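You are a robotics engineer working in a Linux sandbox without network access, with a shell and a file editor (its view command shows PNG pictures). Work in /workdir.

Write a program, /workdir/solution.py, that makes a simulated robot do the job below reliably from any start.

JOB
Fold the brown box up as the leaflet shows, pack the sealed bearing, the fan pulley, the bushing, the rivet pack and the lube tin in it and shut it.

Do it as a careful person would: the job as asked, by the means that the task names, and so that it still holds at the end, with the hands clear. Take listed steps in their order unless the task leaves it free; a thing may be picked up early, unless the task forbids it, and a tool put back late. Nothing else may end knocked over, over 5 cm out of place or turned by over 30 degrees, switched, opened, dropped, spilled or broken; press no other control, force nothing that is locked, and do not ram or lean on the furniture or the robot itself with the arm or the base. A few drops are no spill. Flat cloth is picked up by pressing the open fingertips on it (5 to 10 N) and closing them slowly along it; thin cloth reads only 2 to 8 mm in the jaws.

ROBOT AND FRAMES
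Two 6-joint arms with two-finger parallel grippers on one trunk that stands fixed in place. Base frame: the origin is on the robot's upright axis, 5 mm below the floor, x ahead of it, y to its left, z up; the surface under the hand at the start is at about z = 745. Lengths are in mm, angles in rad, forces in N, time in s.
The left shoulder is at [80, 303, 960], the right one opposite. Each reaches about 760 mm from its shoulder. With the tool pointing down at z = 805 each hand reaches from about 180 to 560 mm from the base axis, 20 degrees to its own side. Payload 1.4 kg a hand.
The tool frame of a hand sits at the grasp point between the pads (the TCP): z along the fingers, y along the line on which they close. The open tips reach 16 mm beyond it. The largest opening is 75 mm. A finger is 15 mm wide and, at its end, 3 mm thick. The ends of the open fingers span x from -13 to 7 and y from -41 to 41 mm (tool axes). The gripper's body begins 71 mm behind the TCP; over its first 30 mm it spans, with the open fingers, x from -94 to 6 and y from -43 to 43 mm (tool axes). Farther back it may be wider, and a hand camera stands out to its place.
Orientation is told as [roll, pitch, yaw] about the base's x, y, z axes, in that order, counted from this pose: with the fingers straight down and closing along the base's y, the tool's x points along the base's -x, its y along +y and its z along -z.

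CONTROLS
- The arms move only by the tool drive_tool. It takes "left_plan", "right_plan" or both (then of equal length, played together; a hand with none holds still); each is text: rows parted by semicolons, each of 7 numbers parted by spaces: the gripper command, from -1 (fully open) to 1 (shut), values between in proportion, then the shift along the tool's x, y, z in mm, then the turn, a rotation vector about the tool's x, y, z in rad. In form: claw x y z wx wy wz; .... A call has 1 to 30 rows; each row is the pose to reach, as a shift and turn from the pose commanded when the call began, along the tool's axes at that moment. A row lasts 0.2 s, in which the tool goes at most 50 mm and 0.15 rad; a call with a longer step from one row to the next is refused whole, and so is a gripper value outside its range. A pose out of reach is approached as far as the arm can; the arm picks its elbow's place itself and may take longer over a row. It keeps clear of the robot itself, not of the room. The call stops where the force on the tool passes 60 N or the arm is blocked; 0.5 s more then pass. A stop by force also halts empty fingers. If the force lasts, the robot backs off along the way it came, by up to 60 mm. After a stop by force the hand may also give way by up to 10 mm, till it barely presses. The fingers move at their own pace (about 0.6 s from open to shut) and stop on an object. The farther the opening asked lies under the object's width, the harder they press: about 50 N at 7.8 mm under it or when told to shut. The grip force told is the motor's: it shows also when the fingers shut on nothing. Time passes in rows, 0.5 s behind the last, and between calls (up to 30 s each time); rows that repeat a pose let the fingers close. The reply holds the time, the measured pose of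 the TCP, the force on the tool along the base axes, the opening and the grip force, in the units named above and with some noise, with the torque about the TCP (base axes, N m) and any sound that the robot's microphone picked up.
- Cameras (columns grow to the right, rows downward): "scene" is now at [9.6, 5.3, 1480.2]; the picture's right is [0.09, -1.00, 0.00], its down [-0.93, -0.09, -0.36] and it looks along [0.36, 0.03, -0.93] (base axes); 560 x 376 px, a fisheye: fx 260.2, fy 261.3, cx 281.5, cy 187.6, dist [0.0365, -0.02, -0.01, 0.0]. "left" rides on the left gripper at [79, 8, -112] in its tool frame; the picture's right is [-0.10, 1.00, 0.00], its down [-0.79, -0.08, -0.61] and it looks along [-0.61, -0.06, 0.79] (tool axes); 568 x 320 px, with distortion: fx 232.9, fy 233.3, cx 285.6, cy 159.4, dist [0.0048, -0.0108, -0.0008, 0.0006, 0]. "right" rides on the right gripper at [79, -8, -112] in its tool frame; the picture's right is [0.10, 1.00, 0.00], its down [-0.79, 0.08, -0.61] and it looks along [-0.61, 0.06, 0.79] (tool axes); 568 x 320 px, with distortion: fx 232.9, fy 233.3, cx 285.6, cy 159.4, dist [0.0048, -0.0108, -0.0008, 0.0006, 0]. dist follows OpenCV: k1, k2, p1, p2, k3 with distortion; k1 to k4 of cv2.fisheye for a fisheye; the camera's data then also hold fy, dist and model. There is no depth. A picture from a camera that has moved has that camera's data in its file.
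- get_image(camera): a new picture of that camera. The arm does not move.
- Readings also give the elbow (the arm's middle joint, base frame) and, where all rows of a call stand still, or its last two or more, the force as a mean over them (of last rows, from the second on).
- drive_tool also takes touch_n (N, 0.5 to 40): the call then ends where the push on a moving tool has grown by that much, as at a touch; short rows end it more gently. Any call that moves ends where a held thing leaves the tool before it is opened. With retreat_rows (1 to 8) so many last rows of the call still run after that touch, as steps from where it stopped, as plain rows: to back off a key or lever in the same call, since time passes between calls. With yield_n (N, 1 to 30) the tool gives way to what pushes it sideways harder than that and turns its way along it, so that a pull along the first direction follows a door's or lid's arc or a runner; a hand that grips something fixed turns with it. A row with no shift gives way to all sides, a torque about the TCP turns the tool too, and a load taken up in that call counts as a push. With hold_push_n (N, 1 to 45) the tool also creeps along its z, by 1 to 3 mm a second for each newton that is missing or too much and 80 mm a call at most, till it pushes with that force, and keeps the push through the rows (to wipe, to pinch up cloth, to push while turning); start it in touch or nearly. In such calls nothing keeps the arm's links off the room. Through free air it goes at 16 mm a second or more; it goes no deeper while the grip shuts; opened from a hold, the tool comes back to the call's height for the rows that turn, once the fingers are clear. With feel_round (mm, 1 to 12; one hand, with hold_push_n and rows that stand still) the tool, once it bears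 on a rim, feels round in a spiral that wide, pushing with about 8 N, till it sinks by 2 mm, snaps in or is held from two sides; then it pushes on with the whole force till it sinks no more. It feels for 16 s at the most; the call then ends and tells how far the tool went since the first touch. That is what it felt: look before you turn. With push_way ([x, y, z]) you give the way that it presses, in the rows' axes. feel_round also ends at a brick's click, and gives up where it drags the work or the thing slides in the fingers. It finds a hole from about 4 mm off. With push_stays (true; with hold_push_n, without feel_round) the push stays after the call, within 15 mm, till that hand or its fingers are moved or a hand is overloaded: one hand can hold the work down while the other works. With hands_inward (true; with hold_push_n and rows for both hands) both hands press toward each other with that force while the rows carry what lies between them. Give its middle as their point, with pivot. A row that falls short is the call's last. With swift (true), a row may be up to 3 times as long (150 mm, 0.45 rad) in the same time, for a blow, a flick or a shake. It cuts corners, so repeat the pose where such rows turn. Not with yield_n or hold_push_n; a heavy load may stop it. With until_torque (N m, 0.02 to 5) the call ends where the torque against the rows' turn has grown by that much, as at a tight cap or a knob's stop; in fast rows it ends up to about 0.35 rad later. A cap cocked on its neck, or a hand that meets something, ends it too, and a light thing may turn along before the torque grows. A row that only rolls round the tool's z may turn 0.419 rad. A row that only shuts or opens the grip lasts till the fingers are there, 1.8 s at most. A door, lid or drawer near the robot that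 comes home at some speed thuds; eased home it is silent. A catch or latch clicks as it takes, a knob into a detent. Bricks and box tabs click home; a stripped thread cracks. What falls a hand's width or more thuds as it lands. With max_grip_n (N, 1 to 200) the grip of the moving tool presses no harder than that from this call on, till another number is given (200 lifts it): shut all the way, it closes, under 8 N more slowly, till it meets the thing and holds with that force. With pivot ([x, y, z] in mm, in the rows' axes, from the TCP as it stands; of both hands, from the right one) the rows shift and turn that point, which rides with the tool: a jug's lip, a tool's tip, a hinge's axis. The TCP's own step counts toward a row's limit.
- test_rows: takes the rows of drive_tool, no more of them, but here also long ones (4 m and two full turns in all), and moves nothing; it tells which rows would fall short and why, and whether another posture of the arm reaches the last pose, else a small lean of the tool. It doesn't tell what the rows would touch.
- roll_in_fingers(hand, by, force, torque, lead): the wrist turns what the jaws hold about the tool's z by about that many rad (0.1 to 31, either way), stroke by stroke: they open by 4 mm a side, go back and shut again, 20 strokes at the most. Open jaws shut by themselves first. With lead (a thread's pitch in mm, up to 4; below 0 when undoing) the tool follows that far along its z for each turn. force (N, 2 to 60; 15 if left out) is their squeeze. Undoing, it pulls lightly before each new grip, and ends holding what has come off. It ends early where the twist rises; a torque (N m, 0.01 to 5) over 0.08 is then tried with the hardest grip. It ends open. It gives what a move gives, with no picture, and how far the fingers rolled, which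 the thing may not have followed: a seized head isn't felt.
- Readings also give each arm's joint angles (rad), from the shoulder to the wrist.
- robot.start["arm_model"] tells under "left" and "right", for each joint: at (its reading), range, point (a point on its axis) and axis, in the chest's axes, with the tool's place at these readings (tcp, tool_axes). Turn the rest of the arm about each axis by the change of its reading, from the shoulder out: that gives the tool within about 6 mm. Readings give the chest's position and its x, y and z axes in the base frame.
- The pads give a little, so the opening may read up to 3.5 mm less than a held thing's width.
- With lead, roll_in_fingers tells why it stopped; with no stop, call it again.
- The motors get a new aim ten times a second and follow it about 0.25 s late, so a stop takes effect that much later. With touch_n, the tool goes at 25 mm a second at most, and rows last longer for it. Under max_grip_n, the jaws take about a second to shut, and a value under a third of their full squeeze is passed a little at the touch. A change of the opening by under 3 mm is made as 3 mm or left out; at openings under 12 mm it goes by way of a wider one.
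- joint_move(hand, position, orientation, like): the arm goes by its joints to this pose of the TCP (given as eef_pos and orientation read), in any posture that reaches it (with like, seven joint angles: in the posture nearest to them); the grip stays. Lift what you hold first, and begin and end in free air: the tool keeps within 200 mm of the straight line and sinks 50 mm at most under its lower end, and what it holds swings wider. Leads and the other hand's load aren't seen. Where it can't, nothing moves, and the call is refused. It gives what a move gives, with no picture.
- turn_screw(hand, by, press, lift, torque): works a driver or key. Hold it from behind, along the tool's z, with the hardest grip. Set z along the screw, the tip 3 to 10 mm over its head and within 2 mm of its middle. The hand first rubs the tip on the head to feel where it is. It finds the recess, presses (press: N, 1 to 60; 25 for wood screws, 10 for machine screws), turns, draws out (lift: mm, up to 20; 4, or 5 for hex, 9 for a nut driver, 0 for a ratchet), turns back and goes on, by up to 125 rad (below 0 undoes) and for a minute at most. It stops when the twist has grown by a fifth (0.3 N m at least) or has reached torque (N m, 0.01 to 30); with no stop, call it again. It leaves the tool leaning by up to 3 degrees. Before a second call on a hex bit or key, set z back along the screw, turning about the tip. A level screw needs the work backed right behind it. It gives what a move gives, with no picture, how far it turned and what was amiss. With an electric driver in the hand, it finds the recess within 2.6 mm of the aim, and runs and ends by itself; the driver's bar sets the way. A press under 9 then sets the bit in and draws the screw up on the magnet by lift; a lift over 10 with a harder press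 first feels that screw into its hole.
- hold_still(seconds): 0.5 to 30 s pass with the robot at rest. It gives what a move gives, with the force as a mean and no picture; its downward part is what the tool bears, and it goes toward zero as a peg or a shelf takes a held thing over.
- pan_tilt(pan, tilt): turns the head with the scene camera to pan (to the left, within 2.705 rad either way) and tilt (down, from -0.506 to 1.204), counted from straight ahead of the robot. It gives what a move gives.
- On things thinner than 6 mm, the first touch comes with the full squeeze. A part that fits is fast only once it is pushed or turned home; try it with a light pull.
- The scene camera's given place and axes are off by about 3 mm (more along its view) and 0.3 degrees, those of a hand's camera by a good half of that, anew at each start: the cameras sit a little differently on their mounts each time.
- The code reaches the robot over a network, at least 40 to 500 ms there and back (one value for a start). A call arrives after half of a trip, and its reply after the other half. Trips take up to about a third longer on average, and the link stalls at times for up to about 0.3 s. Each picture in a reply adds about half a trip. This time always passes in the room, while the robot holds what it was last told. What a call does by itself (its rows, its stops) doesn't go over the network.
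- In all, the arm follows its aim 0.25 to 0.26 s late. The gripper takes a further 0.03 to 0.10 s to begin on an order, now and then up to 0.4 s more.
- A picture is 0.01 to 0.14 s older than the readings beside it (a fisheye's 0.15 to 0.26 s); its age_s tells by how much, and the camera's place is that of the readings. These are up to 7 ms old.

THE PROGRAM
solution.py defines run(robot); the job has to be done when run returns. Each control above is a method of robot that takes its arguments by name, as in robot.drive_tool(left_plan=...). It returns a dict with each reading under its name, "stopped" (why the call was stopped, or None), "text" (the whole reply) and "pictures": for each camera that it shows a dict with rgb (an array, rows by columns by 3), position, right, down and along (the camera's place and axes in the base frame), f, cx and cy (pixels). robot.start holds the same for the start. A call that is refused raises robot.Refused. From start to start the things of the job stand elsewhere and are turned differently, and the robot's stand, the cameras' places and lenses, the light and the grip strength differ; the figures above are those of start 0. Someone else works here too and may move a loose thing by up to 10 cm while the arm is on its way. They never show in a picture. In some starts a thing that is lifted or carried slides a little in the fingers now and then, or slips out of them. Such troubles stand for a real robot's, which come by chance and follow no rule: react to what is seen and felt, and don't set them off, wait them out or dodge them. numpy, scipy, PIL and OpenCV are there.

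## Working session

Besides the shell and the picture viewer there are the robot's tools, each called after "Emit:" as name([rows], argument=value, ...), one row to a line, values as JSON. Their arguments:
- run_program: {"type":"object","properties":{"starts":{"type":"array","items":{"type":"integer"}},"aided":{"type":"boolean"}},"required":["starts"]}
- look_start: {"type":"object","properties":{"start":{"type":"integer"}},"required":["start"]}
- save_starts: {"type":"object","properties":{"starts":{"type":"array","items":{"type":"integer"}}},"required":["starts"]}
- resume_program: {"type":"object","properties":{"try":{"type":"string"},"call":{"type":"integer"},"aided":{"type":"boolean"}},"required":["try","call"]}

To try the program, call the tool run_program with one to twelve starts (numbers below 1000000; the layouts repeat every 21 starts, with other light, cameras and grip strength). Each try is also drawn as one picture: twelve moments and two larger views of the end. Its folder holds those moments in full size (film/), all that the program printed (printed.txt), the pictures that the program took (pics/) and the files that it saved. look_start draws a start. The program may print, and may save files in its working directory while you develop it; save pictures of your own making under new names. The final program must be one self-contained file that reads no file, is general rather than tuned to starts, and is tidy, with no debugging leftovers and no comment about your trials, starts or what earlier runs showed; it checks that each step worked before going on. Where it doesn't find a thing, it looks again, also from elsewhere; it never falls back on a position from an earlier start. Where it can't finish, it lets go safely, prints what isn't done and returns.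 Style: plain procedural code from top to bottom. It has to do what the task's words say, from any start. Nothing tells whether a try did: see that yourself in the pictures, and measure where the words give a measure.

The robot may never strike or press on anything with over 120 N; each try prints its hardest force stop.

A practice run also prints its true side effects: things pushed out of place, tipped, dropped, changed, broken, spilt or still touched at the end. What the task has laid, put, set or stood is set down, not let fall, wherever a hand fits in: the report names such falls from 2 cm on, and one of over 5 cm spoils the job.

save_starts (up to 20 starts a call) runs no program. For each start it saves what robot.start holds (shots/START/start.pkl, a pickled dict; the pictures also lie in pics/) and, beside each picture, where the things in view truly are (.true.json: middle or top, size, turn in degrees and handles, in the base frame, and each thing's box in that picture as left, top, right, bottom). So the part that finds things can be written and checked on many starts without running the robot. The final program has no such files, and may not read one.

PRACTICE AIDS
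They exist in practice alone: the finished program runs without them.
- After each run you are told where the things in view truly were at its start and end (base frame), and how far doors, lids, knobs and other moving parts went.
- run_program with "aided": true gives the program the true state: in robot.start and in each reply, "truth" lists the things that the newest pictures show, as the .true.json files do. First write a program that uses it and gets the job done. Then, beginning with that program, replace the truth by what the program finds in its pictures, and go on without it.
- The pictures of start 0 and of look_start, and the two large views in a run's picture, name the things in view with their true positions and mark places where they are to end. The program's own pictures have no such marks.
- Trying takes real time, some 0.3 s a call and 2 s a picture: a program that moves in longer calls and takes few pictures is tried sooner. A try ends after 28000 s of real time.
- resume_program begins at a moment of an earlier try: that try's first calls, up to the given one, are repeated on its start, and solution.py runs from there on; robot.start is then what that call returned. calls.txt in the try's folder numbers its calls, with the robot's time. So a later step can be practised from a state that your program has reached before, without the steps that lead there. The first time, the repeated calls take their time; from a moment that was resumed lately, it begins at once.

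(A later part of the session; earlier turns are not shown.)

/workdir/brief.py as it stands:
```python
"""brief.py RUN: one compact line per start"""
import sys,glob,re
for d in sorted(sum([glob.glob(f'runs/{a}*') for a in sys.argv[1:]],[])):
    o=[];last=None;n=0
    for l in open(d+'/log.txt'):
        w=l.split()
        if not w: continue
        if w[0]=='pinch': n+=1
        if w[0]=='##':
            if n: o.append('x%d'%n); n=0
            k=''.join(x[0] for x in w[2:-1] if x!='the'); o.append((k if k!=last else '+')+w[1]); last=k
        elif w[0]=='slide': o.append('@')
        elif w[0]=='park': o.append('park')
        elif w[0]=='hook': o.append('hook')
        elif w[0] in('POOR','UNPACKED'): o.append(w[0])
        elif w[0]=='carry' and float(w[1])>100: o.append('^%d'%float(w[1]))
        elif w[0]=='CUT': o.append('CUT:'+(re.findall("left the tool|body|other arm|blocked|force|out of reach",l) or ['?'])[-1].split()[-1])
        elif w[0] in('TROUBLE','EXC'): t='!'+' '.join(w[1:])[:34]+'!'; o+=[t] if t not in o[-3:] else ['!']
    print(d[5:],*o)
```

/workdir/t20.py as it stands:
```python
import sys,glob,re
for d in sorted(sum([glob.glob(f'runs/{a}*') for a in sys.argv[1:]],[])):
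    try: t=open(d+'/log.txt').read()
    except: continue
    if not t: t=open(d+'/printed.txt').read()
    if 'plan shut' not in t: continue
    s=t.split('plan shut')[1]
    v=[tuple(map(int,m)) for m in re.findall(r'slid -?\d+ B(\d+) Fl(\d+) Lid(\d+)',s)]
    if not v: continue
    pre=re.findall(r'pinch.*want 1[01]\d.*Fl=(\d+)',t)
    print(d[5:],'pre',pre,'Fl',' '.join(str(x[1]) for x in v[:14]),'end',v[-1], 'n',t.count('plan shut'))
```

Emit:
run_program(starts=[74,75,76,78,79,80,81,94], aided=true)

```text
start 74: the program ran to its end; ended at 2651 s after 1491 calls; force stops 1, the hardest at 74 N; side effects: none; picture: runs/100_start74/film.png
truly, at the start (base frame, mm): brown box middle [486.0, 3.0, 733.0], turned -29.0 degrees; sealed bearing middle [430.0, -250.0, 740.0], turned 78.0 degrees; brown box inside top [486.0, 4.0, 734.0], turned -29.0 degrees; fan pulley middle [700.0, -196.0, 742.0], turned -52.0 degrees; bushing middle [605.0, -289.0, 741.0], turned -5.0 degrees; rivet pack middle [562.0, 475.0, 741.0], turned 5.0 degrees; lube tin middle [412.0, 323.0, 742.0], turned 74.0 degrees; brown box left side middle [376.0, 64.0, 733.0], turned to 0.0 degrees (shut 90.0, open 0.0); brown box left back ear middle [433.0, 164.0, 733.0], turned to 0.0 degrees (shut 90.0, open 0.0); brown box left front ear middle [319.0, -38.0, 733.0], turned to -0.0 degrees (shut 90.0, open 0.0); brown box left lid wing middle [497.0, 259.0, 733.0], turned to 0.0 degrees (shut 90.0, open 0.0); brown box back wall middle [542.0, 103.0, 733.0], turned to -0.0 degrees (shut 90.0, open 0.0); brown box front wall middle [429.0, -98.0, 733.0], turned to -0.0 degrees (shut 90.0, open 0.0); brown box wall top middle [416.0, -122.0, 733.0], turned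 to -0.0 degrees (shut 90.0, open 0.0); brown box lid middle [596.0, 200.0, 733.0], turned to 0.0 degrees (shut 90.0, open 0.0); brown box inner wall middle [402.0, -146.0, 733.0], turned to 0.0 degrees (shut 90.0, open 0.0)
truly, at the end (base frame, mm): brown box wall top middle [412.0, -187.0, 781.0], turned to 86.6 degrees (shut 90.0, open 0.0); brown box front wall middle [411.0, -190.0, 757.0], turned to 89.4 degrees (shut 90.0, open 0.0); brown box inner wall middle [414.0, -184.0, 758.0], turned to 92.6 degrees (shut 90.0, open 0.0); brown box left side middle [352.0, -67.0, 757.0], turned to 90.5 degrees (shut 90.0, open 0.0); brown box left lid wing middle [361.0, -65.0, 759.0], turned to 98.5 degrees (shut 90.0, open 0.0); brown box lid middle [449.0, -99.0, 778.0], turned to 94.6 degrees (shut 90.0, open 0.0); brown box left back ear middle [411.0, 5.0, 757.0], turned to 89.5 degrees (shut 90.0, open 0.0); brown box right side middle [540.0, -144.0, 757.0], turned to 89.5 degrees (shut 90.0, open 0.0)
truly, parts that move: brown box left side turns from 90 (shut) to 0 (open) degrees: 0 at the start, 0 to 140.5 on the way, 90.5 at the end; brown box left back ear turns from 90 (shut) to 0 (open) degrees: 0 at the start, -12.4 to 148 on the way, 89.5 at the end; brown box left front ear turns from 90 (shut) to 0 (open) degrees: -0 at the start, -12.4 to 134.7 on the way, 89.6 at the end; brown box left lid wing turns from 90 (shut) to 0 (open) degrees: 0 at the start, 0 to 165.5 on the way, 98.5 at the end; brown box back wall turns from 90 (shut) to 0 (open) degrees: -0 at the start, -1 to 90.6 on the way, 87.6 at the end; brown box front wall turns from 90 (shut) to 0 (open) degrees: -0 at the start, -1.1 to 94.8 on the way, 89.4 at the end; brown box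 wall top turns from 90 (shut) to 0 (open) degrees: -0 at the start, -0.8 to 89.1 on the way, 86.6 at the end; brown box lid turns from 90 (shut) to 0 (open) degrees: 0 at the start, -0.7 to 94.6 on the way, 94.6 at the end
fold the left wing: a move was cut short: stopped in row 2 (left hand): the force on the tool passed its limit at 74 N (the readings are from after the stop); the commanded pose is now the measured one

start 75: the program ran to its end; ended at 674 s after 325 calls; force stops 1, the hardest at 60 N; side effects: none; picture: runs/100_start75/film.png
truly, at the start (base frame, mm): brown box middle [493.0, -16.0, 743.0], turned -3.0 degrees; sealed bearing middle [505.0, -449.0, 749.0], turned 55.0 degrees; brown box inside top [494.0, -14.0, 744.0], turned -3.0 degrees; fan pulley middle [439.0, -295.0, 751.0], turned -106.0 degrees; bushing middle [341.0, -214.0, 750.0], turned -82.0 degrees; rivet pack middle [702.0, 296.0, 752.0], turned -25.0 degrees; lube tin middle [451.0, 383.0, 751.0], turned 164.0 degrees; brown box left front ear middle [362.0, -126.0, 743.0], turned to -0.0 degrees (shut 90.0, open 0.0); brown box left back ear middle [375.0, 106.0, 743.0], turned to 0.0 degrees (shut 90.0, open 0.0); brown box left side middle [368.0, -9.0, 743.0], turned to 0.0 degrees (shut 90.0, open 0.0); brown box inner wall middle [484.0, -186.0, 743.0], turned to 0.0 degrees (shut 90.0, open 0.0); brown box wall top middle [485.0, -159.0, 743.0], turned to -0.0 degrees (shut 90.0, open 0.0); brown box front wall middle [487.0, -131.0, 743.0], turned to -0.0 degrees (shut 90.0, open 0.0); brown box left lid wing middle [391.0, 220.0, 743.0], turned to 0.0 degrees (shut 90.0, open 0.0); brown box back wall middle [500.0, 100.0, 743.0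], turned to -0.0 degrees (shut 90.0, open 0.0); brown box lid middle [506.0, 210.0, 743.0], turned to 0.0 degrees (shut 90.0, open 0.0)
truly, at the end (base frame, mm): brown box middle [309.0, -95.0, 743.0], turned -6.0 degrees; sealed bearing middle [505.0, -449.0, 749.0], turned 55.0 degrees; brown box inside top [309.0, -93.0, 744.0], turned -6.0 degrees; fan pulley middle [369.0, -474.0, 751.0], turned -105.0 degrees; bushing middle [618.0, -398.0, 750.0], turned -173.0 degrees; rivet pack middle [702.0, 296.0, 752.0], turned -25.0 degrees; lube tin middle [451.0, 383.0, 751.0], turned 164.0 degrees; brown box left front ear middle [188.0, -200.0, 766.0], turned to -11.3 degrees (shut 90.0, open 0.0); brown box inner wall middle [291.0, -264.0, 743.0], turned to -0.0 degrees (shut 90.0, open 0.0); brown box wall top middle [294.0, -237.0, 743.0], turned to -0.0 degrees (shut 90.0, open 0.0); brown box front wall middle [297.0, -210.0, 743.0], turned to 0.4 degrees (shut 90.0, open 0.0); brown box lid flap middle [344.0, 236.0, 743.0], turned to 0.0 degrees (shut 90.0, open 0.0); brown box left lid wing middle [218.0, 146.0, 743.0], turned to 0.0 degrees (shut 90.0, open 0.0); brown box left side middle [206.0, -84.0, 767.0], turned to 85.3 degrees (shut 90.0, open 0.0); brown box lid middle [332.0, 130.0, 743.0], turned to 0.0 degrees (shut 90.0, open 0.0); brown box right front ear middle [420.0, -225.0, 750.0], turned to 0.2 degrees (shut 90.0, open 0.0)
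truly, parts that move: brown box left front ear turns from 90 (shut) to 0 (open) degrees: -0 at the start, -27.9 to -0 on the way, -11.3 at the end; brown box left back ear turns from 90 (shut) to 0 (open) degrees: 0 at the start, -27.9 to 0 on the way, -11.3 at the end; brown box left side turns from 90 (shut) to 0 (open) degrees: 0 at the start, 0 to 146.6 on the way, 85.3 at the end; brown box inner wall turns from 90 (shut) to 0 (open) degrees: 0 at the start, 0 to 0 on the way, -0 at the end; brown box wall top turns from 90 (shut) to 0 (open) degrees: -0 at the start, -0 to -0 on the way, -0 at the end; brown box front wall turns from 90 (shut) to 0 (open) degrees: -0 at the start, -0 to 0.5 on the way, 0.4 at the end; brown box left lid wing turns from 90 (shut) to 0 (open) degrees: 0 at the start, 0 to 0 on the way, 0 at the end; brown box back wall turns from 90 (shut) to 0 (open) degrees: -0 at the start, -0.3 to 0.2 on the way, -0 at the end
fold the right side: a move was cut short: stopped in row 21 (right hand): the force on the tool passed its limit at 60 N (the readings are from after the stop); the commanded pose is now the measured one
fold the right side: no arm has room to slide the box
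fold the right side: no arm has room to slide the box
fold the right side: no arm has room to slide the box
fold the right side: no arm has room to slide the box
fold the right side: no arm has room to slide the box
fold the right side: no arm has room to slide the box
fold the right side: no arm has room to slide the box
fold the right side: no arm has room to slide the box
Stopped, could not fold the right side. Not done: folding the sides and ears, folding the front wall, folding the back wall and lid, packing the parts, shutting the box.

start 76: the program ran to its end; ended at 2378 s after 1197 calls; force stops 0; side effects: none; picture: runs/100_start76/film.png
truly, at the start (base frame, mm): brown box middle [424.0, 81.0, 747.0], turned 13.0 degrees; sealed bearing middle [429.0, -274.0, 754.0], turned 116.0 degrees; brown box inside top [424.0, 82.0, 749.0], turned 13.0 degrees; fan pulley middle [691.0, -50.0, 756.0], turned -35.0 degrees; bushing middle [345.0, -177.0, 755.0], turned 152.0 degrees; rivet pack middle [336.0, 585.0, 757.0], turned 56.0 degrees; lube tin middle [485.0, 499.0, 756.0], turned 153.0 degrees; brown box lid flap middle [351.0, 405.0, 747.0], turned to 0.0 degrees (shut 90.0, open 0.0); brown box lid middle [374.0, 301.0, 747.0], turned to 0.0 degrees (shut 90.0, open 0.0); brown box left lid wing middle [261.0, 279.0, 747.0], turned to 0.0 degrees (shut 90.0, open 0.0); brown box right lid wing middle [486.0, 330.0, 747.0], turned to 0.0 degrees (shut 90.0, open 0.0); brown box left front ear middle [328.0, -61.0, 747.0], turned to -0.0 degrees (shut 90.0, open 0.0); brown box inner wall middle [462.0, -85.0, 747.0], turned to 0.0 degrees (shut 90.0, open 0.0); brown box wall top middle [456.0, -59.0, 747.0], turned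 to -0.0 degrees (shut 90.0, open 0.0)
truly, at the end (base frame, mm): brown box middle [416.0, -206.0, 747.0], turned -8.0 degrees; sealed bearing middle [463.0, -156.0, 757.0], turned -78.0 degrees; brown box inside top [417.0, -204.0, 749.0], turned -8.0 degrees; fan pulley middle [453.0, -232.0, 759.0], turned -7.0 degrees; bushing middle [416.0, -187.0, 758.0], turned -59.0 degrees; rivet pack middle [358.0, -215.0, 760.0], turned -26.0 degrees; lube tin middle [377.0, -136.0, 759.0], turned 136.0 degrees; brown box left side middle [315.0, -191.0, 771.0], turned to 88.5 degrees (shut 90.0, open 0.0); brown box wall top middle [403.0, -293.0, 796.0], turned to 78.5 degrees (shut 90.0, open 0.0); brown box front wall middle [403.0, -297.0, 771.0], turned to 89.5 degrees (shut 90.0, open 0.0); brown box inner wall middle [404.0, -290.0, 773.0], turned to 100.4 degrees (shut 90.0, open 0.0); brown box left lid wing middle [336.0, -50.0, 871.0], turned to 74.1 degrees (shut 90.0, open 0.0); brown box left back ear middle [355.0, -107.0, 772.0], turned to 89.6 degrees (shut 90.0, open 0.0); brown box lid middle [439.0, -49.0, 861.0], turned to 23.2 degrees (shut 90.0, open 0.0); brown box back wall middle [432.0, -98.0, 764.0], turned to 44.9 degrees (shut 90.0, open 0.0); brown box lid flap middle [442.0, -31.0, 956.0], turned to 64.4 degrees (shut 90.0, open 0.0)
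truly, parts that move: brown box lid flap turns from 90 (shut) to 0 (open) degrees: 0 at the start, 0 to 121.9 on the way, 64.4 at the end; brown box lid turns from 90 (shut) to 0 (open) degrees: 0 at the start, -4 to 49.1 on the way, 23.2 at the end; brown box left lid wing turns from 90 (shut) to 0 (open) degrees: 0 at the start, 0 to 143.9 on the way, 74.1 at the end; brown box right lid wing turns from 90 (shut) to 0 (open) degrees: 0 at the start, 0 to 160.8 on the way, 95.3 at the end; brown box left front ear turns from 90 (shut) to 0 (open) degrees: -0 at the start, -1.5 to 138.9 on the way, 89.6 at the end; brown box inner wall turns from 90 (shut) to 0 (open) degrees: 0 at the start, -0.3 to 127.2 on the way, 100.4 at the end; brown box wall top turns from 90 (shut) to 0 (open) degrees: -0 at the start, -0.2 to 80.9 on the way, 78.5 at the end; brown box left back ear turns from 90 (shut) to 0 (open) degrees: 0 at the start, -1.5 to 152.6 on the way, 89.6 at the end
fold the right side: the sealed bearing has moved
Stopped, could not shut the lid. Not done: shutting the box.

start 78: the program ran to its end; ended at 2009 s after 964 calls; force stops 0; side effects: none; picture: runs/100_start78/film.png
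truly, at the start (base frame, mm): brown box middle [367.0, -94.0, 750.0], turned 7.0 degrees; sealed bearing middle [460.0, -346.0, 756.0], turned -154.0 degrees; brown box inside top [366.0, -92.0, 751.0], turned 7.0 degrees; fan pulley middle [272.0, -416.0, 760.0], turned -136.0 degrees; bushing middle [373.0, -340.0, 757.0], turned -68.0 degrees; rivet pack middle [647.0, 275.0, 759.0], turned 47.0 degrees; lube tin middle [457.0, 294.0, 758.0], turned 128.0 degrees; brown box front wall middle [380.0, -209.0, 750.0], turned to -0.0 degrees (shut 90.0, open 0.0); brown box wall top middle [383.0, -236.0, 750.0], turned to -0.0 degrees (shut 90.0, open 0.0); brown box inner wall middle [386.0, -263.0, 750.0], turned to 0.0 degrees (shut 90.0, open 0.0); brown box left front ear middle [256.0, -225.0, 750.0], turned to -0.0 degrees (shut 90.0, open 0.0); brown box left side middle [242.0, -109.0, 750.0], turned to 0.0 degrees (shut 90.0, open 0.0); brown box right front ear middle [505.0, -196.0, 750.0], turned to -0.0 degrees (shut 90.0, open 0.0); brown box lid flap middle [327.0, 236.0, 750.0], turned to 0.0 degrees (shut 90.0, open 0.0); brown box right side middle [491.0, -79.0, 750.0], turned to 0.0 degrees (shut 90.0, open 0.0); brown box back wall middle [353.0, 21.0, 750.0], turned to -0.0 degrees (shut 90.0, open 0.0)
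truly, at the end (base frame, mm): brown box inside top [412.0, -94.0, 751.0], turned -22.0 degrees; brown box wall top middle [379.0, -178.0, 798.0], turned to 80.1 degrees (shut 90.0, open 0.0); brown box front wall middle [378.0, -181.0, 774.0], turned to 89.5 degrees (shut 90.0, open 0.0); brown box inner wall middle [380.0, -175.0, 775.0], turned to 98.9 degrees (shut 90.0, open 0.0); brown box left side middle [317.0, -58.0, 774.0], turned to 90.1 degrees (shut 90.0, open 0.0); brown box left lid wing middle [324.0, -57.0, 776.0], turned to 92.6 degrees (shut 90.0, open 0.0); brown box lid middle [414.0, -90.0, 794.0], turned to 93.3 degrees (shut 90.0, open 0.0); brown box left back ear middle [375.0, 14.0, 774.0], turned to 90.0 degrees (shut 90.0, open 0.0); brown box right side middle [506.0, -134.0, 774.0], turned to 89.4 degrees (shut 90.0, open 0.0); brown box back wall middle [446.0, -10.0, 774.0], turned to 88.9 degrees (shut 90.0, open 0.0)
truly, parts that move: brown box front wall turns from 90 (shut) to 0 (open) degrees: -0 at the start, -0.1 to 90.7 on the way, 89.5 at the end; brown box wall top turns from 90 (shut) to 0 (open) degrees: -0 at the start, -0.3 to 81.1 on the way, 80.1 at the end; brown box inner wall turns from 90 (shut) to 0 (open) degrees: 0 at the start, -0.5 to 123.2 on the way, 98.9 at the end; brown box left front ear turns from 90 (shut) to 0 (open) degrees: -0 at the start, -13.8 to 141.9 on the way, 89.6 at the end; brown box left side turns from 90 (shut) to 0 (open) degrees: 0 at the start, 0 to 141.1 on the way, 90.1 at the end; brown box right front ear turns from 90 (shut) to 0 (open) degrees: -0 at the start, -7.6 to 142.5 on the way, 89.6 at the end; brown box lid flap turns from 90 (shut) to 0 (open) degrees: 0 at the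 start, 0 to 102.1 on the way, 86.7 at the end; brown box right side turns from 90 (shut) to 0 (open) degrees: 0 at the start, 0 to 138.2 on the way, 89.4 at the end

start 79: the program ran to its end; ended at 2107 s after 1117 calls; force stops 0; side effects: none; picture: runs/100_start79/film.png
truly, at the start (base frame, mm): brown box middle [512.0, 13.0, 734.0], turned 27.0 degrees; sealed bearing middle [700.0, -257.0, 741.0], turned -170.0 degrees; brown box inside top [512.0, 15.0, 736.0], turned 27.0 degrees; fan pulley middle [507.0, -357.0, 745.0], turned -145.0 degrees; bushing middle [426.0, -291.0, 741.0], turned -45.0 degrees; rivet pack middle [436.0, 385.0, 744.0], turned -50.0 degrees; lube tin middle [309.0, 417.0, 742.0], turned 56.0 degrees; brown box left front ear middle [454.0, -148.0, 734.0], turned to -0.0 degrees (shut 90.0, open 0.0); brown box left side middle [400.0, -44.0, 734.0], turned to 0.0 degrees (shut 90.0, open 0.0); brown box lid flap middle [361.0, 309.0, 734.0], turned to 0.0 degrees (shut 90.0, open 0.0); brown box front wall middle [565.0, -90.0, 734.0], turned to -0.0 degrees (shut 90.0, open 0.0); brown box wall top middle [577.0, -114.0, 734.0], turned to -0.0 degrees (shut 90.0, open 0.0); brown box inner wall middle [590.0, -138.0, 734.0], turned to 0.0 degrees (shut 90.0, open 0.0); brown box left back ear middle [348.0, 59.0, 734.0], turned to 0.0 degrees (shut 90.0, open 0.0); brown box right lid wing middle [511.0, 270.0, 734.0], turned to 0.0 degrees (shut 90.0, open 0.0); brown box lid middle [410.0, 215.0, 734.0], turned to 0.0 degrees (shut 90.0, open 0.0)
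truly, at the end (base frame, mm): brown box middle [455.0, -102.0, 734.0], turned -22.0 degrees; brown box wall top middle [422.0, -183.0, 783.0], turned to 78.7 degrees (shut 90.0, open 0.0); brown box front wall middle [420.0, -186.0, 758.0], turned to 89.5 degrees (shut 90.0, open 0.0); brown box inner wall middle [423.0, -180.0, 760.0], turned to 100.3 degrees (shut 90.0, open 0.0); brown box left side middle [362.0, -63.0, 758.0], turned to 90.9 degrees (shut 90.0, open 0.0); brown box left lid wing middle [367.0, -62.0, 760.0], turned to 92.2 degrees (shut 90.0, open 0.0); brown box lid middle [457.0, -97.0, 779.0], turned to 92.6 degrees (shut 90.0, open 0.0); brown box right side middle [549.0, -140.0, 758.0], turned to 89.4 degrees (shut 90.0, open 0.0)
truly, parts that move: brown box left front ear turns from 90 (shut) to 0 (open) degrees: -0 at the start, -10.9 to 140.9 on the way, 89.6 at the end; brown box left side turns from 90 (shut) to 0 (open) degrees: 0 at the start, 0 to 139.7 on the way, 90.9 at the end; brown box lid flap turns from 90 (shut) to 0 (open) degrees: 0 at the start, 0 to 113 on the way, 87.5 at the end; brown box front wall turns from 90 (shut) to 0 (open) degrees: -0 at the start, -1.2 to 90.7 on the way, 89.5 at the end; brown box wall top turns from 90 (shut) to 0 (open) degrees: -0 at the start, -2.2 to 80 on the way, 78.7 at the end; brown box inner wall turns from 90 (shut) to 0 (open) degrees: 0 at the start, -0.5 to 124.1 on the way, 100.3 at the end; brown box left back ear turns from 90 (shut) to 0 (open) degrees: 0 at the start, -10.9 to 152.9 on the way, 89.6 at the end; brown box right lid wing turns from 90 (shut) to 0 (open) degrees: 0 at the start, 0 to 149.9 on the way, 88.2 at the end
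fold the right side: a move was cut short: stopped in row 17 (left hand): the held thing left the tool; the commanded pose is now the measured one
fold the front wall: the inner wall lies flat

start 80: the program ran to its end; ended at 2418 s after 1086 calls; force stops 1, the hardest at 76 N; side effects: none; picture: runs/100_start80/film.png
truly, at the start (base frame, mm): brown box middle [438.0, -299.0, 742.0], turned 16.0 degrees; sealed bearing middle [358.0, -518.0, 748.0], turned 143.0 degrees; brown box inside top [438.0, -297.0, 743.0], turned 16.0 degrees; fan pulley middle [462.0, -628.0, 751.0], turned -119.0 degrees; bushing middle [344.0, -665.0, 748.0], turned 103.0 degrees; rivet pack middle [411.0, 143.0, 751.0], turned -78.0 degrees; lube tin middle [651.0, 29.0, 751.0], turned -42.0 degrees; brown box left front ear middle [351.0, -447.0, 742.0], turned to -0.0 degrees (shut 90.0, open 0.0); brown box left side middle [318.0, -334.0, 742.0], turned to 0.0 degrees (shut 90.0, open 0.0); brown box lid flap middle [345.0, 20.0, 742.0], turned to 0.0 degrees (shut 90.0, open 0.0); brown box inner wall middle [486.0, -462.0, 742.0], turned to 0.0 degrees (shut 90.0, open 0.0); brown box wall top middle [478.0, -436.0, 742.0], turned to -0.0 degrees (shut 90.0, open 0.0); brown box front wall middle [471.0, -410.0, 742.0], turned to -0.0 degrees (shut 90.0, open 0.0)
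truly, at the end (base frame, mm): brown box left side middle [301.0, -165.0, 766.0], turned to 89.6 degrees (shut 90.0, open 0.0); brown box wall top middle [395.0, -262.0, 790.0], turned to 86.2 degrees (shut 90.0, open 0.0); brown box left lid wing middle [307.0, -162.0, 768.0], turned to 93.7 degrees (shut 90.0, open 0.0); brown box front wall middle [395.0, -265.0, 766.0], turned to 89.4 degrees (shut 90.0, open 0.0); brown box inner wall middle [396.0, -258.0, 767.0], turned to 93.0 degrees (shut 90.0, open 0.0); brown box lid flap middle [396.0, -253.0, 764.0], turned to 85.5 degrees (shut 90.0, open 0.0); brown box lid middle [403.0, -167.0, 787.0], turned to 94.3 degrees (shut 90.0, open 0.0); brown box left back ear middle [335.0, -80.0, 766.0], turned to 90.1 degrees (shut 90.0, open 0.0); brown box back wall middle [410.0, -81.0, 766.0], turned to 87.9 degrees (shut 90.0, open 0.0); brown box right side middle [504.0, -181.0, 766.0], turned to 89.6 degrees (shut 90.0, open 0.0)
truly, parts that move: brown box left front ear turns from 90 (shut) to 0 (open) degrees: -0 at the start, -4.9 to 140.1 on the way, 89.6 at the end; brown box left side turns from 90 (shut) to 0 (open) degrees: 0 at the start, 0 to 136.9 on the way, 89.6 at the end; brown box lid flap turns from 90 (shut) to 0 (open) degrees: 0 at the start, 0 to 117 on the way, 85.5 at the end; brown box inner wall turns from 90 (shut) to 0 (open) degrees: 0 at the start, -0.4 to 123.1 on the way, 93 at the end; brown box wall top turns from 90 (shut) to 0 (open) degrees: -0 at the start, -0.2 to 89 on the way, 86.2 at the end; brown box front wall turns from 90 (shut) to 0 (open) degrees: -0 at the start, -0.1 to 90.6 on the way, 89.4 at the end; brown box left back ear turns from 90 (shut) to 0 (open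) degrees: 0 at the start, -4.9 to 148.8 on the way, 90.1 at the end; brown box left lid wing turns from 90 (shut) to 0 (open) degrees: 0 at the start, 0 to 159.8 on the way, 93.7 at the end
pack the lube tin: the lube tin has moved
shut the lid: a move was cut short: stopped in row 4 (left hand): the force on the tool passed its limit at 76 N (the readings are from after the stop); the commanded pose is now the measured one

start 81: the program ran to its end; ended at 2301 s after 1191 calls; force stops 1, the hardest at 60 N; side effects: none; picture: runs/100_start81/film.png
truly, at the start (base frame, mm): brown box middle [380.0, -100.0, 742.0], turned 5.0 degrees; sealed bearing middle [631.0, -260.0, 748.0], turned 115.0 degrees; brown box inside top [380.0, -98.0, 743.0], turned 5.0 degrees; fan pulley middle [410.0, -363.0, 751.0], turned 34.0 degrees; bushing middle [295.0, -346.0, 749.0], turned -121.0 degrees; rivet pack middle [462.0, 314.0, 750.0], turned -128.0 degrees; lube tin middle [443.0, 445.0, 750.0], turned -180.0 degrees; brown box wall top middle [393.0, -243.0, 742.0], turned to -0.0 degrees (shut 90.0, open 0.0); brown box inner wall middle [395.0, -270.0, 742.0], turned to 0.0 degrees (shut 90.0, open 0.0); brown box front wall middle [390.0, -216.0, 742.0], turned to -0.0 degrees (shut 90.0, open 0.0); brown box left front ear middle [265.0, -228.0, 742.0], turned to -0.0 degrees (shut 90.0, open 0.0); brown box left side middle [255.0, -111.0, 742.0], turned to 0.0 degrees (shut 90.0, open 0.0); brown box right front ear middle [515.0, -207.0, 742.0], turned to -0.0 degrees (shut 90.0, open 0.0); brown box right side middle [506.0, -90.0, 742.0], turned to 0.0 degrees (shut 90.0, open 0.0); brown box lid flap middle [352.0, 231.0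, 742.0], turned to 0.0 degrees (shut 90.0, open 0.0); brown box back wall middle [371.0, 15.0, 742.0], turned to -0.0 degrees (shut 90.0, open 0.0)
truly, at the end (base frame, mm): brown box middle [428.0, -210.0, 742.0], turned -12.0 degrees; sealed bearing middle [476.0, -165.0, 751.0], turned 155.0 degrees; brown box inside top [429.0, -208.0, 743.0], turned -12.0 degrees; fan pulley middle [467.0, -231.0, 754.0], turned 60.0 degrees; bushing middle [431.0, -191.0, 752.0], turned 68.0 degrees; rivet pack middle [375.0, -221.0, 753.0], turned 161.0 degrees; lube tin middle [394.0, -143.0, 753.0], turned -155.0 degrees; brown box left side middle [329.0, -189.0, 766.0], turned to 88.6 degrees (shut 90.0, open 0.0); brown box wall top middle [410.0, -296.0, 790.0], turned to 79.7 degrees (shut 90.0, open 0.0); brown box front wall middle [410.0, -300.0, 766.0], turned to 89.5 degrees (shut 90.0, open 0.0); brown box inner wall middle [411.0, -293.0, 767.0], turned to 99.3 degrees (shut 90.0, open 0.0); brown box left lid wing middle [359.0, -46.0, 865.0], turned to 74.3 degrees (shut 90.0, open 0.0); brown box left back ear middle [373.0, -108.0, 766.0], turned to 90.6 degrees (shut 90.0, open 0.0); brown box back wall middle [451.0, -103.0, 759.0], turned to 44.8 degrees (shut 90.0, open 0.0); brown box lid middle [462.0, -52.0, 855.0], turned to 21.1 degrees (shut 90.0, open 0.0); brown box right side middle [527.0, -231.0, 766.0], turned to 90.8 degrees (shut 90.0, open 0.0)
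truly, parts that move: brown box wall top turns from 90 (shut) to 0 (open) degrees: -0 at the start, -2.1 to 81.7 on the way, 79.7 at the end; brown box inner wall turns from 90 (shut) to 0 (open) degrees: 0 at the start, -0.3 to 123.1 on the way, 99.3 at the end; brown box front wall turns from 90 (shut) to 0 (open) degrees: -0 at the start, -1.1 to 90.6 on the way, 89.5 at the end; brown box left front ear turns from 90 (shut) to 0 (open) degrees: -0 at the start, -4.6 to 138.9 on the way, 89.6 at the end; brown box left side turns from 90 (shut) to 0 (open) degrees: 0 at the start, 0 to 136.7 on the way, 88.6 at the end; brown box right front ear turns from 90 (shut) to 0 (open) degrees: -0 at the start, -5.5 to 146.2 on the way, 89.6 at the end; brown box right side turns from 90 (shut) to 0 (open) degrees: 0 at the start, 0 to 137.1 on the way, 90.8 at the end; brown box lid flap turns from 90 (shut) to 0 (open) degrees: 0 at the start, 0 to 120.1 on the way, 56.6 at the end
fold the right side: a move was cut short: stopped in row 17 (right hand): the force on the tool passed its limit at 60 N (the readings are from after the stop); the commanded pose is now the measured one
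Stopped, could not shut the lid. Not done: shutting the box.

start 94: the program ran to its end; ended at 577 s after 304 calls; force stops 0; side effects: none; picture: runs/100_start94/film.png
truly, at the start (base frame, mm): brown box middle [435.0, -360.0, 749.0], turned -17.0 degrees; sealed bearing middle [453.0, -648.0, 755.0], turned 94.0 degrees; brown box inside top [436.0, -358.0, 751.0], turned -17.0 degrees; fan pulley middle [166.0, -566.0, 759.0], turned 131.0 degrees; bushing middle [131.0, -488.0, 756.0], turned -67.0 degrees; rivet pack middle [706.0, -101.0, 758.0], turned 49.0 degrees; lube tin middle [604.0, 75.0, 758.0], turned 180.0 degrees; brown box left front ear middle [281.0, -435.0, 749.0], turned to -0.0 degrees (shut 90.0, open 0.0); brown box inner wall middle [385.0, -522.0, 749.0], turned to 0.0 degrees (shut 90.0, open 0.0); brown box wall top middle [393.0, -497.0, 749.0], turned to -0.0 degrees (shut 90.0, open 0.0); brown box front wall middle [401.0, -470.0, 749.0], turned to -0.0 degrees (shut 90.0, open 0.0); brown box left side middle [315.0, -322.0, 749.0], turned to 0.0 degrees (shut 90.0, open 0.0); brown box right front ear middle [520.0, -509.0, 749.0], turned to -0.0 degrees (shut 90.0, open 0.0)
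truly, at the end (base frame, mm): brown box middle [487.0, -317.0, 749.0], turned -11.0 degrees; sealed bearing middle [453.0, -648.0, 755.0], turned 94.0 degrees; brown box inside top [487.0, -316.0, 751.0], turned -11.0 degrees; fan pulley middle [166.0, -566.0, 759.0], turned 131.0 degrees; bushing middle [131.0, -488.0, 756.0], turned -67.0 degrees; rivet pack middle [745.0, -109.0, 758.0], turned 78.0 degrees; lube tin middle [604.0, 75.0, 758.0], turned 180.0 degrees; brown box left front ear middle [341.0, -408.0, 755.0], turned to 0.2 degrees (shut 90.0, open 0.0); brown box left side middle [364.0, -293.0, 755.0], turned to 13.1 degrees (shut 90.0, open 0.0); brown box left back ear middle [386.0, -180.0, 755.0], turned to 0.1 degrees (shut 90.0, open 0.0); brown box front wall middle [464.0, -431.0, 749.0], turned to 0.1 degrees (shut 90.0, open 0.0); brown box wall top middle [459.0, -458.0, 749.0], turned to -0.0 degrees (shut 90.0, open 0.0); brown box inner wall middle [454.0, -484.0, 749.0], turned to -0.0 degrees (shut 90.0, open 0.0); brown box left lid wing middle [417.0, -70.0, 749.0], turned to 0.0 degrees (shut 90.0, open 0.0); brown box back wall middle [509.0, -204.0, 749.0], turned to -0.0 degrees (shut 90.0, open 0.0); brown box right front ear middle [567.0, -453.0, 773.0], turned to 0.4 degrees (shut 90.0, open 0.0)
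truly, parts that move: brown box left front ear turns from 90 (shut) to 0 (open) degrees: -0 at the start, -0 to 0.3 on the way, 0.2 at the end; brown box inner wall turns from 90 (shut) to 0 (open) degrees: 0 at the start, 0 to 0 on the way, -0 at the end; brown box wall top turns from 90 (shut) to 0 (open) degrees: -0 at the start, -0 to -0 on the way, -0 at the end; brown box front wall turns from 90 (shut) to 0 (open) degrees: -0 at the start, -0 to 0.3 on the way, 0.1 at the end; brown box left side turns from 90 (shut) to 0 (open) degrees: 0 at the start, 0 to 36.7 on the way, 13.1 at the end; brown box right front ear turns from 90 (shut) to 0 (open) degrees: -0 at the start, -10.2 to 1.3 on the way, 0.4 at the end; brown box left back ear turns from 90 (shut) to 0 (open) degrees: 0 at the start, 0 to 0.1 on the way, 0.1 at the end; brown box back wall turns from 90 (shut) to 0 (open) degrees: -0 at the start, -0.5 to 0.1 on the way, -0 at the end
fold the left side: no arm has room to slide the box
fold the left side: no arm has room to slide the box
fold the left side: no arm has room to slide the box
fold the left side: no arm has room to slide the box
fold the left side: no arm has room to slide the box
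fold the left side: no arm has room to slide the box
fold the left side: no arm has room to slide the box
fold the left side: no arm has room to slide the box
fold the left side: no arm has room to slide the box
Stopped, could not fold the left side. Not done: folding the sides and ears, folding the front wall, folding the back wall and lid, packing the parts, shutting the box.
```

```bash
cd /workdir && cp -r src /tmp/src_100; python t20.py 100; python brief.py 100 | sed 's/a move was cut short: stopped in r/cut/g; s/ +[0-9]* !no arm has room to slide the box!//g'; for s in 76 81; do grep -A14 -m1 'plan shut' runs/100_start$s/log.txt | cut -c1-130; done
```

```text
100_start74 pre ['101'] Fl 59 59 59 76 88 107 112 114 115 107 89 89 89 88 end (90, 88, 92) n 1
100_start76 pre ['90'] Fl 64 64 64 64 64 64 64 59 end (82, 59, 26) n 6
100_start78 pre ['102'] Fl 59 58 58 70 97 98 96 94 94 96 88 89 87 87 end (89, 87, 93) n 1
100_start79 pre ['95'] Fl 53 53 53 63 113 110 109 106 103 95 88 88 88 88 end (90, 88, 93) n 1
100_start81 pre ['92'] Fl 64 64 64 64 64 64 64 64 51 end (86, 51, 24) n 6
100_start74 fls47 x8 +453 x3 frs489 @ park x8 +657 x4 flfe698 @ frfe729 flbe748 +766 frbe784 @ +814 @ ffw844 x1 +876 x1 +903 liw926 +946 flw972 CUT:force !cut! CUT:body x5 +1080 x1 frw1100 @ x5 ff1173 x4 ll1254 @ rbw1286 @ @ pb1326 prp1353 ^121 plt1381 ^121 pfp1407 psb1430 sl1453 CUT:arm e1491
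100_start75 fls47 x6 frs152 @ park park x2 +264 CUT:force !cut! x1 +301 @ !no arm has room to slide the box! +304 @ ! +307 @ !no arm has room to slide the box! +310 @ ! +313 @ !no arm has room to slide the box! +316 @ ! +319 @ !no arm has room to slide the box! +322 @ ! e325
100_start76 fls50 x7 frs150 @ park !the sealed bearing has moved! +159 @ park park x7 flfe289 frfe308 flbe327 +345 frbe363 +381 ffw399 x1 +455 liw478 flw509 x4 frw576 @ x4 ff649 x3 ll720 POOR +740 +760 +780 rbw800 @ @ pb840 prp864 plt892 pfp919 hook +927 psb950 sl973 CUT:arm +1010 +1045 +1080 +1115 @ +1162 e1197
100_start78 frs53 x5 fls111 @ park x3 +217 x5 flfe266 frfe285 @ flbe316 @ +346 frbe364 +382 ffw400 x1 +452 liw475 CUT:tool flw503 x4 frw587 @ x2 +654 x3 ff687 x3 ll728 @ rbw760 @ @ pb800 prp824 ^170 plt853 psb879 pfp902 sl925 CUT:tool e964
100_start79 fls50 x7 frs215 @ park park CUT:tool !cut! +252 @ x6 +351 x1 flfe368 frfe387 @ flbe417 +435 frbe453 +471 ffw489 CUT:tool x1 +526 !the inner wall lies flat! +542 x1 +584 liw607 @ CUT:tool flw646 x4 frw732 @ x4 ff800 x3 ll844 +864 +884 +904 rbw924 @ pb952 prp976 plt1004 ^121 psb1030 pfp1053 sl1079 CUT:tool e1117
100_start80 fls51 x6 frs158 @ park x6 flfe260 @ frfe291 flbe310 +328 frbe346 @ +376 ffw394 @ x1 +435 CUT:tool x1 +465 liw490 @ flw528 @ @ x5 frw649 @ x4 ff711 x3 ll758 rbw778 @ @ pb818 prp842 plt870 @ hook +890 hook +898 !the lube tin has moved! +906 hook +915 hook +923 hook +932 hook +941 ^121 pfp967 psb990 sl1013 @ CUT:force !cut! +1044 CUT:tool e1086
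100_start81 frs50 CUT:force !cut! +70 x5 fls124 @ x7 flfe241 frfe260 flbe278 +296 frbe314 @ park +359 ffw377 CUT:tool x1 +409 @ x1 +451 liw474 flw499 POOR x3 +557 POOR x1 frw577 @ x2 +641 x1 +676 x2 ff701 @ x3 ll777 POOR +797 rbw817 @ pb845 prp869 plt897 psb923 pfp946 sl969 +1004 +1039 +1074 +1109 @ +1156 e1191
100_start94 frs57 x2 +133 @ @ x2 +174 x4 fls223 @ x2 +277 @ !no arm has room to slide the box! +280 @ ! +283 @ !no arm has room to slide the box! +286 @ ! +289 @ !no arm has room to slide the box! +292 @ ! +295 @ !no arm has room to slide the box! +298 @ ! +301 @ !no arm has room to slide the box! e304
plan shut [0. -1. 0.3] [0. -1. -0.4]
L978 0.90 @426,-101,-23
L982 0.89 B93 Lid39(42) Lw85(79)
 [0. 2.] f -96,89 -26,99 F -3,1 | b -6,105,49 F 2,2 | slid 17 B84 Fl64 Lid27
 [0. 1.3] f -96,77 -23,90 F 3,-0 | b -8,107,47 F 1,2 | slid 17 B84 Fl64 Lid28
 [0.5 1. ] f -83,78 -10,92 F -3,-0 | b -11,108,45 F -0,2 | slid 17 B84 Fl64 Lid28
 [0.3 1. ] f -72,82 -5,93 F -2,0 | b -7,106,48 F 1,1 | slid 17 B84 Fl64 Lid28
 [0. 1.4] f -72,80 -15,88 F 2,-0 | b -6,106,49 F 0,1 | slid 17 B84 Fl64 Lid28
 [0.5 1. ] f -65,79 -8,88 F 0,2 | b -9,107,47 F -0,-1 | slid 17 B83 Fl64 Lid28
 [0.3 1. ] f -72,65 -16,75 F 2,-1 | b -9,107,48 F 2,1 | slid 17 B83 Fl64 Lid28
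 [2.1 1. ] f -60,58 -4,74 F 3,-1 | b -8,106,47 F 1,3 | slid 17 B83 Lid28
 [0. 1.4] f -77,42 -22,59 F 3,-0 | b -10,107,46 F 1,1 | slid 17 B83 Lid28
 [2.6 1. ] f -71,36 -11,46 F -2,0 | b -8,108,47 F 1,0 | slid 17 B83 Lid28
 [2.6 1. ] f -79,43 -5,35 F -2,1 | b -7,107,47 F 8,2 | slid 36 B82 Lid27
 [2.6 1. ] f -79,45 -6,36 F -0,1 | b -7,110,47 F 5,3 | slid 37 B81 Lid28
plan shut [0. -1. 0.2] [0. -1. -0.4]
L978 0.82 B84(91) Lid48(41) @430,-116,-23 err-2,-8,1,0
 [0. 2.] f -95,89 -25,98 F -1,0 | b -3,108,46 F 4,1 | slid 17 B88 Fl64 Lid26
 [0. 1.3] f -94,81 -20,94 F 2,-1 | b -6,111,45 F -0,-2 | slid 17 B87 Fl64 Lid26
 [0.5 1. ] f -80,79 -6,94 F -2,1 | b -3,110,48 F 1,-2 | slid 17 B87 Fl64 Lid26
 [0. 1.4] f -74,81 -6,90 F -2,-1 | b -2,110,48 F -1,0 | slid 17 B87 Fl64 Lid26
 [0. 1.] f -70,85 -12,92 F -3,-1 | b -1,109,48 F 0,2 | slid 17 B87 Fl64 Lid26
 [0.5 1. ] f -62,80 -5,89 F 0,2 | b -3,108,46 F 1,2 | slid 17 B87 Fl64 Lid27
 [0. 1.] f -71,66 -14,76 F 2,-1 | b -3,109,46 F 2,0 | slid 17 B87 Fl64 Lid27
 [1.6 1. ] f -60,59 -4,76 F 2,-0 | b -2,109,45 F 0,0 | slid 17 B87 Fl64 Lid27
 [0. 1.9] f -72,48 -17,66 F 2,0 | b -1,110,48 F 1,-1 | slid 17 B86 Lid26
 [2.1 1.4] f -67,38 -6,48 F -3,1 | b -6,110,45 F 1,2 | slid 17 B86 Lid28
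 [2.1 1.4] f -72,46 2,39 F -2,2 | b -2,113,45 F 6,2 | slid 38 B82 Lid28
 [2.1 1.4] f -73,48 0,40 F -1,1 | b -4,114,44 F 5,1 | slid 38 B81 Lid29
 [2.1 1.4] f -73,58 1,49 F -2,-2 | b -2,114,45 F 2,2 | slid 38 B84 Lid25
```

```bash
cd /workdir && for d in runs/100_* runs/095_*; do grep -h "want 160" $d/log.txt | sed -E "s/^ pinch/${d: -2}/; s/ want 160//; s/ (B|F|Fl|Lid|I|T|[LR](s|fe|be))=-?[0-9]+//g; s/box=.*//" | cut -c1-100; done; sed -n "/^## 499 /,/^## 577 /p" runs/100_start81/log.txt | cut -c1-150
```

```text
74 3,47 p11 [45.8 19.2 0.1 1.4] tip -35,234,2 F -30,10,39 Lw=81 
74 5 2,48 p11 [51. 16.2 0.1 -0.1] tip -49,242,3 F -32,7,39 Lw=166
74 2,45 p11 [56. 16.8 0.1 -0.4] tip 55,257,-1 F 4,-1,24 Rw=159
76 4,40 p11 [65.8 17.1 0.7 1.8] tip -63,240,1 F -4,1,23 Lw=144
76 -2,38 p11 [73.5 15.4 0.1 3.5] tip 56,268,0 F 2,0,26 Rw=161
78 4,40 p11 [67.9 17.1 0. 2.6] tip -59,243,1 F -2,0,21 Lw=157
78 3,44 p11 [62.3 16.8 0.1 0.3] tip 55,240,-2 F 1,-1,30 Rw=158 
79 1,45 p11 [46.1 17.7 0.1 0.5] tip -55,216,1 F -4,0,24 Lw=156
79 4,40 p11 [68.4 17.1 0.2 0. ] tip 63,236,2 F 4,-2,23 Rw=150
80 4,46 p11 [53.6 18.2 0. 2.2] tip -53,239,1 F -12,-6,33 Lw=160
80 2,37 p11 [64.4 13.9 0.2 -2.4] tip 63,266,0 F 2,0,24 Rw=156
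81 5 0,37 p9 [71.5 34. 24.8 -1.2] tip -79,244,2 F -6,-1,23 
81 12 0,48 p9 [65.5 18.8 1.2 -0. ] tip -49,243,0 F -4,-2,22 Lw=146
81 2,38 p11 [68.2 15.8 0.1 3.2] tip 56,235,-3 F 4,-2,25 Rw=159 
65 5 2,37 p11 [56.4 15.4 0.1 2.4] tip -63,241,3 F -4,-1,25 Lw=153
65 1,45 p11 [45.4 17.6 0.1 0.2] tip 54,239,-1 F 2,-2,24 Rw=154
66 0,38 p11 [70.2 16. 0.1 1.7] tip -57,245,3 F -5,-2,23 Lw=159
66 3,45 p11 [46. 19.5 0.1 1.8] tip 54,239,0 F 1,-1,30 Rw=156
67 -2,47 p11 [54. 20. 0. 1.] tip -51,243,2 F 0,1,28 Lw=154
67 2,40 p11 [46.1 17.4 0. 6.5] tip 56,239,4 F 2,0,24 Rw=154
68 1,41 p9 [69.8 16. 0.1 2.9] tip -54,242,3 F 0,0,25 Lw=159
68 -1,39 p9 [64.7 14.8 0.2 -3.4] tip 62,242,1 F 0,2,29 Rw=152
69 6 5,41 p4 [68.9 16.3 0.1 3.4] tip -56,236,1 F -4,1,24 Lw=159 
69 2,40 p4 [63.6 15.8 0. 0.1] tip 58,265,-2 F 4,-1,25 Rw=156 
70 4,40 p11 [53.2 15.1 0.1 1. ] tip -63,242,0 F -4,-1,23 Lw=158
70 5,38 p11 [64. 16.1 0.2 1.9] tip 63,235,-4 F 4,-1,27 Rw=147
71 -2,42 p11 [49.1 15.1 0.1 -3.8] tip -60,238,4 F -3,0,25 Lw=157
71 1,41 p11 [46.2 13.9 0.1 -5.8] tip 64,242,5 F 2,1,27 Rw=162
73 2,38 p11 [68.8 13.7 0.1 1.7] tip -60,213,-1 F -3,0,31 Lw=163
73 -2,39 p11 [68.5 16.9 0.1 -2.3] tip 57,211,0 F 0,1,29 Rw=155
## 499 fold the left wing t984
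plan fold the left wing l [0.0,-1.0,0.3] [] 0.83
tilt -2.8-2.8.[68.2]-2.0....-3.1 0.0
 pinch 5 1,28 e6 [64.3 45.4 7.4 -15.9] want 53 tip -85,246,1 F -7,0,19 Lfe=90 Ls=89 Lw=46
L520 0.94 Lw19
tilt -2.3-2.3..[72.0]-1.8.[63.6]-1.7....-2.3 10.9
 pinch 4,30 e9 [63.4 38.4 9. -5.7] want 76 tip -77,245,0 F -8,0,17 Lw=60 box=(450,-105,742,-5,0)
L540 0.88 Lw40(28) @452,-108,-5
 pinch 5 0,37 p9 [71.5 34. 24.8 -1.2] want 160 tip -79,244,2 F -6,-1,23 Rs=89 box=(458,-107,742,-7,0)
POOR 0.62
L553 0.67 Lbe86(90) Fl3(0) Lw81(38) Rw17(0) @463,-113,-3 err5,-6,1,4
L557 0.76 Rs89
## 557 fold the left wing t1088
plan fold the left wing l [0.0,-1.0,0.3] [] 0.66
POOR 0.68
L560 0.68 Lbe73(90)
 pinch 12 0,48 p9 [65.5 18.8 1.2 -0. ] want 160 tip -49,243,0 F -4,-2,22 Lw=146
L573 0.84 Lw99(86)
L577 0.88 Lw94(86) err2,-5,1,1
## 577 fold the right wing t1135
```

```bash
cd /workdir; sed -n "/^## 152 /,/^## 304 /p" runs/100_start75/log.txt | grep -v "^see\|^miss\|^width\|^above\|^carry\|^ at\|^ put" | cut -c1-150; echo; sed -n "/^## 57 /,/^## 280 /p" runs/100_start94/log.txt | grep -v "^tilt" | cut -c1-140
```

```text
## 152 fold the right side t305
slide [410. -120. -3.]
park fan pulley r [443. -296.5 743.3 0. 0.3] [375. -475. 743.3 0. 0.3]
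park bushing r [344.5 -216. 743.3 3.1 0.6] [625. -400. 743.3 1.6 0.6]
choose slide the box l ['left side',0.0,-1.0,0.2] 0.99
L194 0.88 @411,-113,-2
plan fold the right side r [25.0,-1.0,0.0] [] 0.71
tilt -3.6-3.6...[67.8]-2.6..[62.4]-2.1.[58.5]-1.4.....-3.6 2.2
 pinch 6 -2,19 e9 [55.2 43.8 10.4 3.2] want 43 tip 77,-26,-1 F 4,1,23 Rs=30 box=(384,-107,743,-4,0)
L227 0.95 Rs12(8) @391,-111,-3
tilt -2.6-2.6....[61.5]-3.1..[60.3]-2.0..[54.0]0.0......-3.0 1.4
 pinch 6 3,20 e9 [51.3 40.5 0.1 10.3] want 0 tip 74,-22,-1 F 4,1,25 Rs=11 box=(365,-102,743,-5,0)
L260 0.95 Rs18(11) @371,-107,-5
## 264 fold the right side t521
plan fold the right side r [0.0,-1.0,0.0] [] 0.98
tilt -2.6-2.6...[62.4]-2.9-2.9 16.4
 pinch 5 2,19 e11 [62.7 45.6 7.2 13.6] want 48 tip 71,3,-2 F 5,1,25 Ls=85 Rs=44 box=(341,-99,743,-5,0)
L283 0.96 Rs21(18) @350,-105,-5
tilt -2.5-2.5...[60.6]-2.6-2.6 11.2
CUT stopped in row 21 (right hand): the force on the tool passed its limit at 60 N (the readings are from after the stop); the commanded pose is now t
TROUBLE a move was cut short: stopped in row 21 (right hand): the force on the tool passed its limit at 60 N (the readings are from after the stop); t
L301 0.96 Ls80(85) Rw3 @314,-98,-6
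## 301 fold the right side t596
slide [410. -120. -3.]
TROUBLE no arm has room to slide the box
L304 0.96 Lw-3(0)
## 304 fold the right side t596

## 57 fold the right side t138
plan fold the right side r [0.0,-1.0,0.0] [] 0.51
L60 0.96 @438,-363,-17 err3,-3,2,0
 pinch -4 12,19 e3 [53.6 40.6 0. 0.9] want 0 tip 94,5,3 F 4,0,20 box=(457,-363,749,-18,0)
L97 0.95 @454,-364,-18
 pinch 6 6,19 e6 [67.3 49.9 0. 39.9] want 0 tip 48,-5,-1 F -1,1,29 box=(432,-359,749,-20,0)
L129 0.94 @467,-369,-19
## 133 fold the right side t245
slide [460. -200. -33.]
slide [385. -360. -23.]
choose slide the box r ['left side',0.0,-1.0,0.2] 0.99
L145 0.96 @388,-362,-24
plan fold the right side r [0.0,-1.0,0.0] [] 0.98
 pinch -1,19 e4 [65.8 47.8 0.1 -3.2] want 0 tip 85,2,2 F 3,0,25 Rs=6 box=(379,-356,749,-24,0)
L159 0.91 Rs1(6) @383,-356,-24
 pinch 2,19 e4 [60.9 44.7 5.7 0.8] want 44 tip 84,3,1 F 4,0,25 Rs=39 box=(365,-347,749,-25,0)
L170 0.94 Rs20(15) @364,-351,-25
## 174 fold the right side t323
plan fold the right side r [0.0,-1.0,0.0] [] 0.98
 pinch 3,22 e4 [63.5 43.2 9.8 -1. ] want 66 tip 84,2,1 F 5,0,26 Rs=48 box=(348,-335,749,-26,0)
L192 0.95 Rs32(20) @348,-337,-26
 pinch 1,26 p4 [66.7 58. 10.2 4.2] want 86 tip 72,0,1 F -1,-1,31 Rs=63 box=(341,-330,749,-26,0)
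L200 0.94 Rs43(29)
 pinch 0,32 p4 [69.9 42. 0.1 1.2] want 115 tip 69,1,1 F 3,0,26 Rs=97
L208 0.95 Rs58(48) err3,-6,2,1
 pinch 0,41 p4 [54.2 22.9 7.2 0.4] want 142 tip 60,1,1 F 2,0,29 Rbe=-10 Rfe=-10 Rs=139
L219 0.85 Rs84 @344,-323,-26 err6,5,2,-1
L223 0.95 @340,-330,-25 err2,-2,2,0
## 223 fold the left side t410
slide [460. -320. -13.]
choose slide the box r ['right side',0.0,1.0,-0.2] 0.03
L235 0.96 @459,-317,-13
plan fold the left side r [0.0,-1.0,0.0] [] 0.58
 pinch 3,19 e4 [64.7 46.7 0. 63.4] want 0 tip -22,3,2 F -1,-1,21 Rfe=0 Rs=82 box=(533,-328,749,-13,0)
L252 0.95 Ls4(0) @479,-320,-13
 pinch 5 -1,19 e2 [63.8 47.3 10.4 -14.7] want 47 tip -96,-1,3 F -6,0,21 Ls=37 box=(482,-318,749,-12,0)
L273 0.94 Ls13 @486,-320,-11
saw rivet pack [740. -114.] 0.63
## 277 fold the left side t503
slide [435. -320. -23.]
TROUBLE no arm has room to slide the box
L280 0.95 Lbe-3(0) Fl4 Lw3(0) Rw3
## 280 fold the left side t503
```

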